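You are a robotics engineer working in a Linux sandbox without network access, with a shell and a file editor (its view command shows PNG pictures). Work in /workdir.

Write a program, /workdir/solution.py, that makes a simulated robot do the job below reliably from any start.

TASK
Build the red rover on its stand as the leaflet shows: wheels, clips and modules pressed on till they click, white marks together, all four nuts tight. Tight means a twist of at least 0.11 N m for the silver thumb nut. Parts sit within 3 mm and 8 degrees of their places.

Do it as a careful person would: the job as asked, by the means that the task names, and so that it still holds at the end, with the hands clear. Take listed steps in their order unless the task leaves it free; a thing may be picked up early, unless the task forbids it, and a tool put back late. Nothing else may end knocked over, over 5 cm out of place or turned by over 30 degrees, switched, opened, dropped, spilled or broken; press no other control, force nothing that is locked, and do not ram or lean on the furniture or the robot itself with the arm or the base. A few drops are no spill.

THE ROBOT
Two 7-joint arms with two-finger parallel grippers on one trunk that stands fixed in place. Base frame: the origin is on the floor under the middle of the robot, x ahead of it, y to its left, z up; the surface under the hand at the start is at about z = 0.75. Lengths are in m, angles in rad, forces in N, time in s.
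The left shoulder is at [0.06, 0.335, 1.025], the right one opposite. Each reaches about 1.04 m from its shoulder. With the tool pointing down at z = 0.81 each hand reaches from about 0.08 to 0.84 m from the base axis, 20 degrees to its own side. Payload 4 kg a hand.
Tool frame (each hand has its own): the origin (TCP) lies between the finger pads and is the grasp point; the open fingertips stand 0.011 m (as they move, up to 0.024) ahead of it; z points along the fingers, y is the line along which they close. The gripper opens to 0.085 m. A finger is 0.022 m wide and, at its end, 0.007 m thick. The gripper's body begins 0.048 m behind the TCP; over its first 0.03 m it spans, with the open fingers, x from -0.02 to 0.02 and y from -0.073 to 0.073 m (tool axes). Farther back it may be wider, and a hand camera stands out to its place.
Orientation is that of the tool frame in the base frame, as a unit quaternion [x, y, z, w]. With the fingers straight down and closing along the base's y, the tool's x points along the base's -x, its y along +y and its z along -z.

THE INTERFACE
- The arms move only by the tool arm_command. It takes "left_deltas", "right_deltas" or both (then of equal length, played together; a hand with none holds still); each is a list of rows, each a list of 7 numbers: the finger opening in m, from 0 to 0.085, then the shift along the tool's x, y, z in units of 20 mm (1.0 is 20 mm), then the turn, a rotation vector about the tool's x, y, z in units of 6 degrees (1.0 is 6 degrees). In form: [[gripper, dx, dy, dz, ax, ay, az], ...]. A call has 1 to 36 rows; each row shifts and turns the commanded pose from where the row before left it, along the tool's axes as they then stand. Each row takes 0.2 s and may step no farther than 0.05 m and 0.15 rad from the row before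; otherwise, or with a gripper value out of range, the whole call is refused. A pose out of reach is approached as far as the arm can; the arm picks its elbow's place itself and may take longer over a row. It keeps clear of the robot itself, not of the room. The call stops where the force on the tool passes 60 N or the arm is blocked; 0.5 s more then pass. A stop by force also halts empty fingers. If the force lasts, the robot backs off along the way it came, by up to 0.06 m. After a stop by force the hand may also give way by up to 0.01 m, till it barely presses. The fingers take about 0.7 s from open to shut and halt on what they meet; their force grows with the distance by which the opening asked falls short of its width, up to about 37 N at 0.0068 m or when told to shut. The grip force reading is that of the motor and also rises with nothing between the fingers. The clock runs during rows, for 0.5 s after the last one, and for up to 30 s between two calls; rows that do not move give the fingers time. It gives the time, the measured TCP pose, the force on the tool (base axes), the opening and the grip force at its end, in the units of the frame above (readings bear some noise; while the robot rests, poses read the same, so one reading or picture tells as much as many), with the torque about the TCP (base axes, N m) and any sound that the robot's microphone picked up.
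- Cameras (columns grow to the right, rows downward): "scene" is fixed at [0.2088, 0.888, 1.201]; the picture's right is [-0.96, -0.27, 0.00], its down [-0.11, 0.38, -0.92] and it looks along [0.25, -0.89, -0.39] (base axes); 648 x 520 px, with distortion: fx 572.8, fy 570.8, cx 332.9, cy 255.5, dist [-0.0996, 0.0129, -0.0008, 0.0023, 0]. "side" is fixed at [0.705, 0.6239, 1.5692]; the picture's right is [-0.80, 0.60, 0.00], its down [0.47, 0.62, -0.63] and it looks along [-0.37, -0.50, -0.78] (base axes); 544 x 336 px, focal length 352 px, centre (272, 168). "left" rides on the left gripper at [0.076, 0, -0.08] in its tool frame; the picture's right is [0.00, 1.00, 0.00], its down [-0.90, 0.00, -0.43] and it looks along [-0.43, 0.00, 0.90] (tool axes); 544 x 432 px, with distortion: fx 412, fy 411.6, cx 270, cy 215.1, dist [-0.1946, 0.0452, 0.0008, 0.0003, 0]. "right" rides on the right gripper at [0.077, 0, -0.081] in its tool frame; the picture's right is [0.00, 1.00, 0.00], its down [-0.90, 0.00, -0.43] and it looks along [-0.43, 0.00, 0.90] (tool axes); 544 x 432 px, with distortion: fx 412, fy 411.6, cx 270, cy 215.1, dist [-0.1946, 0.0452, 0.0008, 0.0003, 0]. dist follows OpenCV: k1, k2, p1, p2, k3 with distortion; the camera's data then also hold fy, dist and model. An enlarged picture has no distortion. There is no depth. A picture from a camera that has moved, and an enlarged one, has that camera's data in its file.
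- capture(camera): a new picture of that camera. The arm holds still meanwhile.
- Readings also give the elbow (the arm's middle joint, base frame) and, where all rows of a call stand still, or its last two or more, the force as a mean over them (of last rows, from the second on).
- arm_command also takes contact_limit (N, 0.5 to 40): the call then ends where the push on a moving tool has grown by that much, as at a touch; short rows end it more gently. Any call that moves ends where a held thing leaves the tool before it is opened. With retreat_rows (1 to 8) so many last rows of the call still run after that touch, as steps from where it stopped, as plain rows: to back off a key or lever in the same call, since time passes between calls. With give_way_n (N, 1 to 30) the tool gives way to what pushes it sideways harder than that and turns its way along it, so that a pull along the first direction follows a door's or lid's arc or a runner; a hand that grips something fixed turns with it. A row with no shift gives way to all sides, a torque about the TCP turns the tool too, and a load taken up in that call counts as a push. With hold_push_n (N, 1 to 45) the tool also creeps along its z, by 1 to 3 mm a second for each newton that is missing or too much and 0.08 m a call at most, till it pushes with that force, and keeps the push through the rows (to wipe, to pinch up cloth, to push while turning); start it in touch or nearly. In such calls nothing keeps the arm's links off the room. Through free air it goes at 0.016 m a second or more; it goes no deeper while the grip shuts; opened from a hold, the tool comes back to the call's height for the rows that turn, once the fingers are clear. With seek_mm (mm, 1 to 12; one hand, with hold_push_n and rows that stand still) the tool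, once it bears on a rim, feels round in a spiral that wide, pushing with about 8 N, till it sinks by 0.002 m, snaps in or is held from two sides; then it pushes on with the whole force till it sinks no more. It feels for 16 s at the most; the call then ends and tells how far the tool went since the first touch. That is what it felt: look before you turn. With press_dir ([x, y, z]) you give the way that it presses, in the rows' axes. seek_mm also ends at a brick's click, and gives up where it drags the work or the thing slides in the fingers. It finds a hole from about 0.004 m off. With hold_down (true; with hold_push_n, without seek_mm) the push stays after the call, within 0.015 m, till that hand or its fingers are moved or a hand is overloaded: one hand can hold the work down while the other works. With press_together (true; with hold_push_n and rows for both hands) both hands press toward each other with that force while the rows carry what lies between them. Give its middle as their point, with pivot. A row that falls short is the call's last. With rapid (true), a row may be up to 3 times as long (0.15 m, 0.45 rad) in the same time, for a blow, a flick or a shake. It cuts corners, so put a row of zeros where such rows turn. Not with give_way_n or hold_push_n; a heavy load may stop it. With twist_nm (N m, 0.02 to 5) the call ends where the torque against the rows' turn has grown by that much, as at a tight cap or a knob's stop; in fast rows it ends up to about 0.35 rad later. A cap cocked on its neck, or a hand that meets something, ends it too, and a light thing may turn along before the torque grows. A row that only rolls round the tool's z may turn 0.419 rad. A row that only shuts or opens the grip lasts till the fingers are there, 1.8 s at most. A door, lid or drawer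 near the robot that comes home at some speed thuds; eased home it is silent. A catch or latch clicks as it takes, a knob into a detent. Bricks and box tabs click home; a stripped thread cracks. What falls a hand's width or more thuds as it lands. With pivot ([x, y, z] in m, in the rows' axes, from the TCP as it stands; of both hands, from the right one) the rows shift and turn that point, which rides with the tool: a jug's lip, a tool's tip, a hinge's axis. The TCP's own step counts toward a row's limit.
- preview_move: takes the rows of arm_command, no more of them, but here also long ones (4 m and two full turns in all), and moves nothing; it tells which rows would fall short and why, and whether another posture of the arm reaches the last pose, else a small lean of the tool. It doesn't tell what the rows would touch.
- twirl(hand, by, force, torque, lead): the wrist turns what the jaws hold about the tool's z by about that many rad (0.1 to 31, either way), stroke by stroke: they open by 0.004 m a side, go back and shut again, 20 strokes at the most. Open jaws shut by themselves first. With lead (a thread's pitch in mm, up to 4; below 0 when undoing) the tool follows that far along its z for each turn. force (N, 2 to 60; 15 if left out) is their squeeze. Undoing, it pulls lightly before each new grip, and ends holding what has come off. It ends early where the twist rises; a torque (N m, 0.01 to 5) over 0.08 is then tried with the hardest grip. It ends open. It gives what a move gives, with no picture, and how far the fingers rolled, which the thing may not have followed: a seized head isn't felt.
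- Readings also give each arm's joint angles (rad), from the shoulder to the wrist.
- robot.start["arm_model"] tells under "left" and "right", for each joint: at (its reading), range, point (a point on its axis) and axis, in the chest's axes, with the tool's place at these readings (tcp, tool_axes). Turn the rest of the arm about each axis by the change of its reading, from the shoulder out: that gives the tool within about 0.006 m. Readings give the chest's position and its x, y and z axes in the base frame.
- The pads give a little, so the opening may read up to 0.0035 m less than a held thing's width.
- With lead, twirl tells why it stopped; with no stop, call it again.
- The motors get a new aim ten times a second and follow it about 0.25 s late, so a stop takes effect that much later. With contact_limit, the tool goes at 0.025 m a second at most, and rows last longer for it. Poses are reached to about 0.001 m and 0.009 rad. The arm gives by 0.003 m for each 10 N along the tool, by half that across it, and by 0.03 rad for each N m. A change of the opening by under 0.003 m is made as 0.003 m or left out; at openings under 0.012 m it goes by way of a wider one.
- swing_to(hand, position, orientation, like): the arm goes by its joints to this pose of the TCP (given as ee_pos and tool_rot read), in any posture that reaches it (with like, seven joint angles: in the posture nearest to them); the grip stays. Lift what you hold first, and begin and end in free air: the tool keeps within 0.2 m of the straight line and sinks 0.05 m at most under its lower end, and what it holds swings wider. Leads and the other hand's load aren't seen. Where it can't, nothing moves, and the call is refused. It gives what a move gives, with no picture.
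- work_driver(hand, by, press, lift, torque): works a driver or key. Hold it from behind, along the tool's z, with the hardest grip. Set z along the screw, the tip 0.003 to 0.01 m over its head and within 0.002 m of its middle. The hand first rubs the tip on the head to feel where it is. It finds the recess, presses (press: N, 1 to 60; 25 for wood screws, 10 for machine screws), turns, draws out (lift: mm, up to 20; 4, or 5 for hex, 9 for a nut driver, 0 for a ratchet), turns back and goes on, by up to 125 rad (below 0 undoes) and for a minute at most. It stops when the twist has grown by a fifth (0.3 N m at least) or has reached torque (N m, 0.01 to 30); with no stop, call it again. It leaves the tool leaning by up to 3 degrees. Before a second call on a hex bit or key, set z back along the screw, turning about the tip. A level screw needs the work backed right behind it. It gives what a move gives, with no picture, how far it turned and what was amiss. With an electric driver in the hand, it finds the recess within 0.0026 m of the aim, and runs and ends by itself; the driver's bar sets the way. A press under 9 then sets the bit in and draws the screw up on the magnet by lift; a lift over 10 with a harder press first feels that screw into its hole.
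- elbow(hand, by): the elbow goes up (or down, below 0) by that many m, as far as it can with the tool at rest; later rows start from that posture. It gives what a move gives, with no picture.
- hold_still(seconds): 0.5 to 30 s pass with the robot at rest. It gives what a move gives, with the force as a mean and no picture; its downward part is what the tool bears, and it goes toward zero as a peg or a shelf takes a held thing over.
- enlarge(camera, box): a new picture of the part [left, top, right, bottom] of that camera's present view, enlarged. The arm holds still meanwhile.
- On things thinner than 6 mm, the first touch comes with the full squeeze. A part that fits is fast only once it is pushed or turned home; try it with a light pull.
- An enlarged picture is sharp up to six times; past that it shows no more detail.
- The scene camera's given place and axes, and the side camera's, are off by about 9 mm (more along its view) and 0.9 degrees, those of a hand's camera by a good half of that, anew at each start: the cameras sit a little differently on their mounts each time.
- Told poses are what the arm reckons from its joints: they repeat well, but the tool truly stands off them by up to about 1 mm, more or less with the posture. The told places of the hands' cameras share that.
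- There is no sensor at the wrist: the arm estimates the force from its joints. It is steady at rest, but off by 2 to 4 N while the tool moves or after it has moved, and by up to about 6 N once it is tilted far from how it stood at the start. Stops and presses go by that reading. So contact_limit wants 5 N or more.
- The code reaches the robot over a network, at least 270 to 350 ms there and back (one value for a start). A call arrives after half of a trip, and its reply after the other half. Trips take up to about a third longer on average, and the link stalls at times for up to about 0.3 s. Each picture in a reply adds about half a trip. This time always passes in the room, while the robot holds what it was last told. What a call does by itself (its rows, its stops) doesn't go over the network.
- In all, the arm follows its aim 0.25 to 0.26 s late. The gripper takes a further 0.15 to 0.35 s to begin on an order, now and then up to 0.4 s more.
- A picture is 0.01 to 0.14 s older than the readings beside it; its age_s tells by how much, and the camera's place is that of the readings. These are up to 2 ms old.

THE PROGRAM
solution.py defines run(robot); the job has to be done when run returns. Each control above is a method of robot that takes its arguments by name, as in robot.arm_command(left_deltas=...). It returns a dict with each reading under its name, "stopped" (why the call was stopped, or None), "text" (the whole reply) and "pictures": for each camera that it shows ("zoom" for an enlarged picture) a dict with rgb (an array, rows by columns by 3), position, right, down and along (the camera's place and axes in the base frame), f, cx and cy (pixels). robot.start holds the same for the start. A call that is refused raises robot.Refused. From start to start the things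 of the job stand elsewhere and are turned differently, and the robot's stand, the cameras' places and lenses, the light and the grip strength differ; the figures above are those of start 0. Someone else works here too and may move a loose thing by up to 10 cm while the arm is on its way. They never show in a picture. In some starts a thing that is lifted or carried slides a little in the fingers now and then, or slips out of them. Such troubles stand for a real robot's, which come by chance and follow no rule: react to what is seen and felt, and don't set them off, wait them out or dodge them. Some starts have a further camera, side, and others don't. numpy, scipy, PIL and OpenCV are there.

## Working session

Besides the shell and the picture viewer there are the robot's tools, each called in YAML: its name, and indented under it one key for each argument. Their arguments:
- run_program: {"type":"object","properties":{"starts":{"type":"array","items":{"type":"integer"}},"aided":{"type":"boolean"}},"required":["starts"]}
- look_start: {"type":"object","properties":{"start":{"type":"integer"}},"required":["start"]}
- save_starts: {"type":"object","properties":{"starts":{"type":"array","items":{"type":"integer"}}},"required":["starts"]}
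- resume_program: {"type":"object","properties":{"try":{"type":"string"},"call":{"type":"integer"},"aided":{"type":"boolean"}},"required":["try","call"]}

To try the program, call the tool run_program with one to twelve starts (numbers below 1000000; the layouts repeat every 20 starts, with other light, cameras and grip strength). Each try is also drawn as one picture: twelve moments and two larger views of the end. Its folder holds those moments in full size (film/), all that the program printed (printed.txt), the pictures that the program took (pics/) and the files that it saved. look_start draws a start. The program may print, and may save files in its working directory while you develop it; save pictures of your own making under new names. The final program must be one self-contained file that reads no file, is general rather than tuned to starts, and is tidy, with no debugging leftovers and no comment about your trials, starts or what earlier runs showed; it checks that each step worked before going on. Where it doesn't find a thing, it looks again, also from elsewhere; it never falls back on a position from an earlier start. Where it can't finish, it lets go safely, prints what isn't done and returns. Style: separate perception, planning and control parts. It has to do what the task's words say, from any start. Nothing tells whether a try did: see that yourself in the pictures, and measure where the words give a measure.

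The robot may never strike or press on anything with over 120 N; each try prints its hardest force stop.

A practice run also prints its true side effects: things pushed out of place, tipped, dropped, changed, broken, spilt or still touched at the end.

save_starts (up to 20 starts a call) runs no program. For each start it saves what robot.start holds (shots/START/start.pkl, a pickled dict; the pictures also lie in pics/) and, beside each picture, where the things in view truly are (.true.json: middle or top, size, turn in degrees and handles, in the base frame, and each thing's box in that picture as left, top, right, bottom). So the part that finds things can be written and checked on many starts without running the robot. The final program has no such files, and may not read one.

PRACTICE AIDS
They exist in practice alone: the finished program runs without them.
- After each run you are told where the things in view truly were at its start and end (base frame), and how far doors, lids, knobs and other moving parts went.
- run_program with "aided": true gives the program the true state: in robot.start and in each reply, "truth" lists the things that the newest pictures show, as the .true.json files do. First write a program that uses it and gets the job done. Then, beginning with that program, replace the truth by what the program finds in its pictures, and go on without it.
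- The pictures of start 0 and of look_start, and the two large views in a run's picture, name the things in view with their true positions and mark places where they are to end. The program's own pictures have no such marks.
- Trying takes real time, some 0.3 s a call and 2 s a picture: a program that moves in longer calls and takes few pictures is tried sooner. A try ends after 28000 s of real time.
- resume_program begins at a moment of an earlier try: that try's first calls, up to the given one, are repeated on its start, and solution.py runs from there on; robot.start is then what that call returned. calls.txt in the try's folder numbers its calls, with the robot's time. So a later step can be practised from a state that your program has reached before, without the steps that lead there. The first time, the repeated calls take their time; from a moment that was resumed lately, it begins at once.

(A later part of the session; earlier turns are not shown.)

```bash
cd /workdir; ls; wc -l src/*.py
```

```text
dev
pics
runs
shots
solution.py
src
start0
view
   231 src/a_base.py
   302 src/b_models.py
   352 src/c_vision.py
   422 src/d_search.py
   187 src/e_kinematics.py
   316 src/f_grips.py
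   148 src/g_arm.py
   128 src/h_scout.py
   316 src/i_builder.py
  2402 total
```

```bash
cd /workdir; cat src/i_builder.py
```

```text
from h_scout import *


# ======================================================================================
# Control: putting a held part into its seat
# ======================================================================================

class Fitting:
    """Brings the part in an arm's fingers to its seat and makes it fast there."""

    TRIES = 3
    TOUCH, LIGHT_PUSH, PUSHES, HOLD_DOWN = 10, 12, (22, 34, 45), 40
    HOME, ENTERED, NEARLY_ENTERED, OVERRUN = 2 * MM, 2.8 * MM, 4.8 * MM, -5 * MM
    ON_THREAD, PITCH_MM, RUN_DOWN, TIGHT, SQUEEZE = 6.5 * MM, 0.8, 30, 0.2, 15

    def __init__(self, scout, arm, move):
        self.scout, self.arm, self.helper, self.load = scout, arm, scout.other(arm), arm.load
        self.seat, self.goal, self.grip = move.seat, move.goal, move.grip
        self.way = scout.bench.chassis[:3, :3] @ move.seat.way

    @property
    def tool(self):
        """Where the hand stands when the part is home."""
        return self.goal @ inv(self.load.T)

    @property
    def entry(self):
        return shifted(self.tool, -self.way * (RUN_UP + self.seat.depth))

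    @property
    def missing(self):
        return (self.tool[:3, 3] - self.arm.T[:3, 3]) @ self.way

    def carry_out(self):
        """A part that was taken up on its seat may be fast there, so it is not lifted off first."""
        aside = np.linalg.norm(cross(self.tool[:3, 3] - self.arm.T[:3, 3], self.way))
        begun = aside < 4 * MM and self.missing < self.seat.depth + MM
        if not begun:
            self.arm.travel(shifted(self.entry, 0.03 * Z), self.scout.relief())
        if not (begun and self.seat.fixing == SCREWED):
            with self.chassis_held() if self.seat.steadied else contextlib.nullcontext():
                self.insert(begun)
        if self.seat.fixing == SCREWED:
            self.tighten()

    def insert(self, begun):
        arm, go_in = self.arm, {LAID: self.lay, PRESSED: self.press, SCREWED: self.set_on_thread}[self.seat.fixing]
        arm.clicked = False
        if begun and (go_in() or abs(self.missing) < MM):
            return
        for attempt in range(self.TRIES):
            if begun or attempt:
                self.draw_back()
            else:
                self.line_up()
            self.line_up()
            if go_in():
                return
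        self.draw_back()
        raise Setback(f"the {self.seat.kind.name} would not go in")

    def draw_back(self):
        self.arm.move(shifted(self.arm.T, self.way * ((self.entry[:3, 3] - self.arm.T[:3, 3]) @ self.way)))

    @contextlib.contextmanager
    def chassis_held(self):
        """The other hand holds the rover down on its stand meanwhile."""
        helper, hand = self.helper, self.arm.solids() + self.arm.solids(self.tool)
        goal = self.scout.planner.holding_pose(helper.chain, hand)
        if goal is None:
            raise Setback("the rover cannot be held down")
        helper.set_fingers(0)
        helper.travel(shifted(goal, HOVER * Z), self.scout.relief(hand))
        try:
            if helper.move(shifted(goal, 0.015 * Z)):
                raise Setback("the rover cannot be held down")
            helper.move(shifted(goal, -3 * MM * Z), contact_limit=self.TOUCH)
            helper.press(unit(-Z - 0.35 * self.seat.sideways * self.way), self.HOLD_DOWN, 8, hold_down=True)
            yield
        finally:
            helper.relax()
            helper.rise(HOVER)
            self.scout.park(helper, hand)

    def line_up(self):
        """Look at the held part and at its seat, and bring the one before the other."""
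        arm, load = self.arm, self.load
        view = arm.capture()
        _, T = sight_held(self.seat.kind, arm.T @ load.T, view, arm.T)
        load.T = inv(arm.T) @ T
        self.goal = seen_seat(self.seat, self.goal, view, self.scout.bench,
                              [(self.seat.kind.solid, T), *self.helper.solids()])
        shift, angle = gap_between(arm.T, self.entry)
        if shift > 0.7 * MM or angle > 0.008:
            if arm.move(*([shifted(self.entry, 0.015 * Z)] if shift > 0.02 else []), self.entry):
                raise Setback(f"the {arm.side} arm was stopped before the seat")

    def feed(self, depth):
        """Go in till the part is within `depth` of home, feeling for the opening where it meets a rim."""
        self.arm.move(shifted(self.tool, MM * self.way), contact_limit=self.TOUCH)
        for _ in range(3):
            if self.missing < depth or self.arm.clicked:
                return True
            before = self.missing
            self.arm.press(self.way, self.LIGHT_PUSH, 3, seek_mm=3)
            self.arm.relax()
            if self.missing > before - MM:
                return False
            if self.missing > depth:
                self.arm.move(shifted(self.arm.T, (self.missing + MM) * self.way), contact_limit=self.TOUCH)
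        return self.missing < depth

    def lay(self):
        return self.feed(self.HOME)

    def press(self):
        if self.feed(self.ENTERED) or self.missing < self.NEARLY_ENTERED:
            for force in self.PUSHES:
                if not self.arm.clicked and self.missing > self.OVERRUN:
                    self.arm.press(self.way, force, 6)
            self.arm.relax()
        return self.arm.clicked

    def set_on_thread(self):
        on = self.feed(self.ON_THREAD)
        self.arm.relax()
        return on

    def tighten(self):
        """Take the nut anew, squarely over its stud, and run it down till it takes the twist that makes it tight."""
        arm, square, rolled, resisted = self.arm, shifted(self.goal @ self.grip, -1.5 * MM * self.way), 0.0, 0
        arm.unload()
        arm.set_fingers(self.load.width + 8 * MM)
        while rolled < 2 * self.RUN_DOWN:
            upright = Rotation.align_vectors([square[:3, 2]], [arm.T[:3, 2]])[0].as_matrix() @ arm.T[:3, :3]
            arm.move(pose(square[:3, 3], upright))
            stopped, angle = arm.twirl(by=31, force=self.SQUEEZE, torque=self.TIGHT, lead=self.PITCH_MM)
            rolled, resisted = rolled + max(angle, 1), resisted + 1 if stopped and "torque asked" in stopped else 0
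            if resisted > (rolled < self.RUN_DOWN):
                return
            if arm.width < self.load.width:
                break
        arm.set_fingers(self.load.width + 8 * MM)
        arm.rise(HOVER)
        self.load.part.lose()
        raise Setback("the nut did not come tight")


# ======================================================================================
# Control: building the rover
# ======================================================================================

class Builder:
    TOUCH = 8
    MOVES_A_PART, SPARE_MOVES = 4, 8
    SEATED = 0.25

    def __init__(self, robot):
        self.scout, self.steps = Scout(robot), leaflet_steps()

    @property
    def bench(self):
        return self.scout.bench

    def open_seats(self, step):
        return [seat for seat in step if not (self.bench and self.bench.filling(seat))]

    def build(self):
        if self.scout.planner is None:
            self.scout.survey()
        for step in self.steps:
            moves_left = self.MOVES_A_PART * len(step) + self.SPARE_MOVES
            while seats := self.open_seats(step):
                if not moves_left:
                    raise Setback(f"the {seats[0].kind.name} could not be fitted")
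                moves_left -= 1
                try:
                    self.advance(seats)
                except Setback as setback:
                    self.report(setback)

    def report(self, setback):
        print(f"Trying again: {setback}.")

    def advance(self, seats):
        """Make one move toward filling these seats."""
        wanted = [part for part in self.bench.parts if not part.seat and any(seat.kind is part.kind for seat in seats)]
        for part in wanted:
            if part.T is None:
                self.scout.find_again(part, seats)
        move = self.scout.planner.next_move(seats)
        if move.cost == math.inf:
            for part in wanted:
                part.lose()
            raise Setback(f"no way was found to fit the {seats[0].kind.name}")
        arm = self.scout.arms[move.hand]
        self.scout.make_way(arm)
        if self.pick(arm, move):
            try:
                self.deliver(arm, move)
            except Setback as setback:
                if not isinstance(setback, Slipped):
                    move.part.failed_grips.append(move.grip)
                self.empty_hand(arm, move)
                raise

    def pick(self, arm, move):
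        """Take the part; False if it has turned out to lie otherwise than was planned for."""
        part, planned = move.part, move.start @ move.grip
        arm.set_fingers(FULLY_OPEN)
        arm.travel(shifted(planned, HOVER * Z), self.scout.relief())
        others = self.bench.things(but=part)
        score, found = sight(part.kind, move.start, arm.capture(), self.bench, others)
        if score < BELIEVED:
            self.bench.letdowns.append((part.kind, part.middle))
            part.lose()
            raise Setback(f"the {part.kind.name} is not where it was")
        part.T, tool = found, found @ move.grip
        shift, angle = gap_between(planned, tool)
        if shift > 5 * MM or angle > 10 * DEG or self.scout.planner.relief(others).hand_room(move.openings[0], tool)[0] < 0:
            return False
        arm.set_fingers(move.openings[0])
        stopped = arm.move(shifted(tool, 0.05 * Z)) or arm.move(tool, contact_limit=self.TOUCH)
        if not stopped:
            arm.set_fingers(0)
        if stopped or not -3.5 * MM < arm.width - move.width < 2 * MM:
            part.failed_grips.append(move.grip)
            arm.set_fingers(move.openings[0])
            arm.rise(HOVER)
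            raise Setback(f"the {part.kind.name} could not be gripped")
        held = inv(move.grip)
        arm.load = Load(part, nudged(held, twist_between(held, inv(arm.T) @ found) * [1, 0, 1, 0, 1, 0]), move.width)
        move.start = found
        part.take()
        return True

    def deliver(self, arm, move):
        """Bring the held part to its seat, or to the spot where it is to be gripped anew."""
        if move.seat is None:
            self.put_down(arm, move.goal, move.openings[1])
        else:
            Fitting(self.scout, arm, move).carry_out()
            self.release(arm, move.openings[1])
            self.inspect(arm, move.part, move.seat)

    def put_down(self, arm, goal, opening):
        load = arm.load
        arm.travel(shifted(goal @ inv(load.T), 0.04 * Z), self.scout.relief())
        _, T = sight_held(load.part.kind, arm.T @ load.T, arm.capture(), arm.T)
        load.T = inv(arm.T) @ T
        tool = goal @ inv(load.T)
        arm.move(shifted(tool, 0.02 * Z))
        arm.move(shifted(tool, -0.5 * MM * Z), contact_limit=self.TOUCH)
        self.release(arm, opening)

    def release(self, arm, opening):
        if arm.load:
            arm.unload()
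            arm.set_fingers(opening)
        arm.rise(HOVER)

    def empty_hand(self, arm, move):
        """After a setback, put the part back where it was taken from, unless it has fallen already."""
        try:
            if arm.load:
                arm.rest(1)
                self.put_down(arm, move.start, move.openings[0])
        except Slipped:
            arm.unload().lose()
            arm.rise(0.04)

    def inspect(self, arm, part, seat):
        """Make sure by pictures that the part sits in its seat; one that has clicked or come tight is fast there."""
        arm.set_fingers(FULLY_OPEN)
        seen = self.shown_seated(part, seat, [arm.capture()]) or self.shown_seated(
            part, seat, self.scout.look_round(part.middle, 0.25, 30, (0, -180)))
        if not seen and seat.fixing == LAID:
            part.lose()
            raise Setback(f"the {part.kind.name} is not in its seat")
        if not seen:
            print(f"The {part.kind.name} is fast, but the pictures do not show it well.")
        part.T, part.seat = self.bench.place_of(seat), seat

    def shown_seated(self, part, seat, views):
        if not views:
            return False
        self.bench.shift_tray(tray_motion(views, self.bench))
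        return seen_in_seat(seat, views, self.bench, self.bench.things(but=part))[0] > self.SEATED

    def finish(self):
        """Leave both hands empty and clear of the work, and say what is left to do."""
        for arm in sorted(self.scout.arms, key=lambda arm: arm.load is None):
            try:
                if arm.load:
                    self.let_go(arm)
                self.scout.park(arm)
            except Setback as setback:
                print(f"The {arm.side} hand is not parked: {setback}.")
        missing = [seat.kind.name for step in self.steps for seat in self.open_seats(step)]
        print("Not fitted: " + ", ".join(missing) + "." if missing else "The rover is built.")

    def let_go(self, arm):
        """Lower the held part onto whatever is under it and open the fingers."""
        opening = min(FULLY_OPEN, arm.load.width + 8 * MM)
        with contextlib.suppress(Slipped):
            arm.move(shifted(arm.T, (self.bench.ground(arm.T[:3, 3]) - arm.T[2, 3]) * Z), contact_limit=self.TOUCH)
        self.release(arm, opening)


def run(robot):
    builder = Builder(robot)
    try:
        builder.build()
    except Setback as setback:
        print(f"Giving up: {setback}.")
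    builder.finish()
```

```bash
cd /workdir; cat src/g_arm.py src/h_scout.py
```

```text
from f_grips import *


# ======================================================================================
# Control: one arm and its camera
# ======================================================================================

class Setback(Exception):
    """A step did not go as planned."""


class Refusal(Setback):
    """The robot would not take a command."""


class Slipped(Setback):
    """The part has left the fingers."""


@dataclass
class Load:
    """A part in the fingers, its pose in the tool frame and the width by which it is held."""
    part: Part
    T: np.ndarray
    width: float


class Arm:
    LONGEST_CALL = 36

    def __init__(self, robot, side):
        self.robot, self.side = robot, side
        self.outward = Y if side == "left" else -Y
        start = robot.start
        self.chain = Chain(start["arm_model"][side], pose(start["chest position"], np.transpose(start["chest axes"])))
        self.correction, self.bias = np.eye(4), np.zeros(3)
        self.opening, self.load, self.parked, self.clicked = FULLY_OPEN, None, False, False
        self.note(start)

    def note(self, reply):
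        """Take in the readings of a reply; returns why its call was stopped, or None."""
        self.reply = reply
        self.T = pose(self.reading("ee_pos") + self.bias, Rotation.from_quat(self.reading("tool_rot")).as_matrix())
        self.q, self.width = self.reading("joint angles"), float(self.reading("grip_width"))
        self.clicked |= bool(re.search(r"heard:.*(snap|click)", reply["text"]))
        if self.load and self.width < self.load.width - 6 * MM:
            raise Slipped(f"the {self.load.part.kind.name} has left the fingers")
        return reply["stopped"]

    def reading(self, name):
        return np.array(self.reply[f"{self.side}_{name}"])

    @property
    def span(self):
        """How far apart the fingers truly stand."""
        return self.load.width if self.load else min(self.width, FULLY_OPEN)

    def command(self, control, **arguments):
        try:
            return self.note(getattr(self.robot, control)(**arguments))
        except self.robot.Refused as refusal:
            raise Refusal(f"{control} was refused for the {self.side} arm: {refusal}") from None

    def play(self, rows, **options):
        return self.command("arm_command", **{f"{self.side}_deltas": rows}, **options)

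    def move(self, *goals, **options):
        """Go straight through these poses; returns why it was stopped, or None."""
        path = [T for A, B in zip([self.T, *goals], goals) for T in straight(A, B)]
        steps = [inv(A) @ B for A, B in zip([self.T, *path], path)]
        rows = [[self.opening, *(step[:3, 3] / 0.02).tolist(), *(rotvec(step) / (6 * DEG)).tolist()] for step in steps]
        for first in range(0, len(rows), self.LONGEST_CALL):
            if self.play(rows[first:first + self.LONGEST_CALL], **options):
                break
        return self.reply["stopped"]

    def rise(self, height):
        return self.move(shifted(self.T, height * Z))

    def stay(self, count=1, **options):
        return self.play([[self.opening, 0, 0, 0, 0, 0, 0]] * count, **options)

    def rest(self, seconds=0.5):
        self.command("hold_still", seconds=seconds)

    def relax(self):
        """Stop pushing: make the pose that the hand has the one that it aims at."""
        self.swing(self.T, self.q, splits=0)

    def set_fingers(self, opening):
        if abs(opening - self.opening) > 1e-4:
            self.opening = float(opening)
            self.stay()

    def press(self, way, force, count, **options):
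        """Push along a direction of the base frame with this force for so many rows."""
        return self.stay(count, hold_push_n=force, press_dir=(way @ self.T[:3, :3]).tolist(), **options)

    def twirl(self, **how):
        """Turn what is between the fingers; returns why that ended, or None, and how far they have rolled."""
        stopped = self.command("twirl", hand=self.side, **how)
        self.opening = min(self.width, FULLY_OPEN)
        rolled = re.search(r"fingers rolled: *(-?[\d.]+)", self.reply["text"])
        return stopped, float(rolled[1]) if rolled else 0.0

    def unload(self):
        """Take the held part to be lying where the hand has it; returns the part."""
        load, self.load = self.load, None
        load.part.put(self.T @ load.T)
        return load.part

    def swing(self, goal, posture, splits=2):
        """Go by the joints, in halves where the whole way is refused."""
        try:
            return self.command("swing_to", hand=self.side, position=(goal[:3, 3] - self.bias).tolist(),
                                orientation=Rotation.from_matrix(goal[:3, :3]).as_quat().tolist(), like=posture.tolist())
        except Refusal:
            if not splits:
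                raise
        halfway = (self.q + posture) / 2
        return (self.swing(shifted(self.chain.forward(halfway)[0][0], self.bias), halfway, splits - 1)
                or self.swing(goal, posture, splits - 1))

    def solids(self, T=None):
        """The hand as (solid, pose) pairs, as it stands or at T."""
        return [(solid, self.T if T is None else T) for solid in (fingers(round(self.span / MM)), PALM, WRIST)]

    def way_to(self, goal, relief):
        load = apply(self.load.T, self.load.part.kind.solid.skin(5 * MM)) if self.load else None
        return route(self.chain, self.T, self.q, goal, relief, self.span, load)

    def travel(self, goal, relief, stops=None):
        """Go to a pose over the top of everything."""
        stops = stops or self.way_to(goal, relief)
        if not stops:
            raise Setback(f"the {self.side} arm has no free way")
        self.parked = False
        stopped = ((not np.allclose(stops[0], self.T) and self.move(stops[0]))
                   or any(self.swing(stop, self.chain.solve(stop)[0][0]) for stop in stops[1:])
                   or (not np.allclose(stops[-1], goal) and self.move(goal)))
        if stopped:
            raise Setback(f"the {self.side} arm was stopped on its way: {self.reply['stopped']}")

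    def capture(self):
        self.rest()
        picture = self.robot.capture(camera=self.side)["pictures"][self.side]
        self.T[:3, :3] = (View(picture).told @ inv(CAMERA_IN_TOOL))[:3, :3]
        return View(picture, apply(self.T, CAMERA_IN_TOOL[:3, 3]), self.correction, self.solids()[:1])
from g_arm import *


# ======================================================================================
# Control: looking round
# ======================================================================================

class Scout:
    """Moves the hands' cameras about and keeps the picture of the bench up to date."""

    CALIBRATION_VIEWS = {"right": ((0, 25), (-90, 25), (-180, 25), (-270, 65)),
                         "left": ((-90, 65), (0, 25), (-180, 25), (-270, 25))}
    SURVEY_VIEWS = [(-0.02, y, -180) for y in (0.1, 0.28, 0.44)] + [(0.11, y, 0) for y in (0.44, 0.28, 0.1)]
    UNSEEN = Solid([box((-400, 400), (-900, 900), (-100, 90), BARE), box((190, 400), (-900, 900), (0, 220), BARE)])

    def __init__(self, robot):
        self.robot = robot
        self.arms = [Arm(robot, side) for side in ("right", "left")]
        self.bench = self.planner = None
        self.centre = red_spot([View(picture) for picture in robot.start["pictures"].values()])

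    def relief(self, extra=()):
        if self.planner is None:
            return Relief([(self.UNSEEN, pose(self.centre))], self.centre[2])
        return self.planner.relief([*self.bench.things(), *extra])

    def park(self, arm, extra=()):
        if not arm.parked:
            yaw = -100 * DEG if arm.side == "left" else -170 * DEG
            arm.travel(pose([0.3, 0, 1.1] + 0.55 * arm.outward, upright_tool(yaw)), self.relief(extra))
            arm.parked = True

    def other(self, arm):
        return self.arms[arm is self.arms[0]]

    def make_way(self, arm):
        self.park(self.other(arm))

    def look_at(self, arm, point, distance, yaw, slant):
        """A picture of a point from about the wanted side; a list, as there may be no way to get one."""
        self.make_way(arm)
        arm.set_fingers(FULLY_OPEN)
        relief = self.relief()
        for goal in viewpoints(arm.chain, point, distance, yaw * DEG, slant * DEG)[:40]:
            way = relief.hand_room(FULLY_OPEN, goal)[0] >= 12 and arm.way_to(goal, relief)
            if way:
                arm.travel(goal, relief, way)
                return [arm.capture()]
        return []

    def calibrate_on_chassis(self, arm):
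        """Find the chassis and, by it, the true seat of the hand's camera; returns the pictures."""
        views, chassis = [], self.bench and self.bench.chassis
        for yaw, slant in self.CALIBRATION_VIEWS[arm.side]:
            views += self.look_at(arm, self.centre, 0.32, yaw, slant)
            if chassis is None and views:
                score, found = find_chassis(views[-1], self.centre)
                if score > BELIEVED:
                    chassis, self.centre = pose(found[:3, 3], rot(heading(found) * Z)), found[:3, 3]
        if chassis is None:
            raise Setback("the chassis was not found")
        pads = pad_view(views)
        mount = rough_mount(pads)
        for view in views:
            view.T = view.told @ mount
        chassis = fit_pose(CHASSIS, chassis, views, spread([0.02, 0.02, 0.01], [0.002, 0.002, 0.1]), 0.01)
        chassis, arm.correction = calibrate(views, pads, chassis, mount)
        if joint_support(CHASSIS, chassis, views) < BELIEVED:
            raise Setback(f"the {arm.side} camera could not be calibrated")
        self.bench = self.bench or Bench(chassis)
        offset = self.bench.chassis[:3, 3] - chassis[:3, 3]
        arm.bias, arm.T = arm.bias + offset, shifted(arm.T, offset)
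        for view in views:
            view.T = shifted(view.T, offset)
        return views

    def scan_side(self, arm):
        """Pictures of the half of the bench that lies on this arm's side."""
        return [view for ahead, aside, yaw in self.SURVEY_VIEWS for view in
                self.look_at(arm, self.centre + [ahead, 0, -0.025] + aside * arm.outward, 0.38, yaw, 20)]

    def survey(self):
        views = []
        for arm in self.arms:
            views += self.calibrate_on_chassis(arm) + self.scan_side(arm)
            if self.bench.leaflet is None:
                views += self.look_at(arm, self.centre + [0.22, -0.03, 0.08], 0.5, 0, 55)
                self.bench.leaflet = find_leaflet(views, self.bench)[1]
        self.planner = Planner(self.bench, [arm.chain for arm in self.arms])
        for any_rest, kind in itertools.product((False, True), KIT):
            self.identify(kind, views, any_rest=any_rest)

    def identify(self, kind, views, least=BELIEVED, **where):
        """Give the parts of this kind that have no place yet the places that the views bear out."""
        missing = [part for part in self.bench.parts if part.kind is kind and part.T is None and not part.held]
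        if missing:
            for part, (score, T) in zip(missing, find_parts(kind, len(missing), views, self.bench, **where)):
                if score > least:
                    part.T = T

    def look_round(self, point, distance, slant, yaws):
        """Pictures of a point from several sides, by the hand that is better placed for it."""
        arm = self.arms[int(point[1] > (0.15 if self.arms[1].parked else -0.15))]
        return [view for yaw in yaws for view in self.look_at(arm, point, distance, yaw, slant)]

    def find_in_seats(self, part, seats, views):
        """Give a lost part its place, if it has stayed on one of these seats."""
        others = self.bench.things()
        fits = [seen_in_seat(seat, views, self.bench, others, raised) for seat in seats if seat.kind is part.kind
                for raised in np.arange(0, min(seat.depth, 0.023) + MM, 2.5 * MM)]
        score, T = best_of(fits)
        if score > 1.2 * BELIEVED and not any(overlaps(part.kind.solid, T, other.kind.solid, other.T)
                                              for other in self.bench.loose()):
            part.T = T

    def find_again(self, part, seats):
        """Look for a part that is not where it was: first round that place, then everywhere."""
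        views = []
        if part.last_seen is not None:
            point = np.r_[part.last_seen[:2], self.bench.ground(part.last_seen)]
            views = self.look_round(point, 0.38, 18, (0, -90, -180))
            self.find_in_seats(part, seats, views)
            for any_rest in (False, True):
                self.identify(part.kind, views, centre=point, radius=0.14, any_rest=any_rest, least=SURE - 0.05)
        for arm in self.arms if part.T is None else ():
            views += self.scan_side(arm)
        for least, any_rest in itertools.product((SURE - 0.05, BELIEVED), (False, True)):
            self.identify(part.kind, views, any_rest=any_rest, least=least)
```

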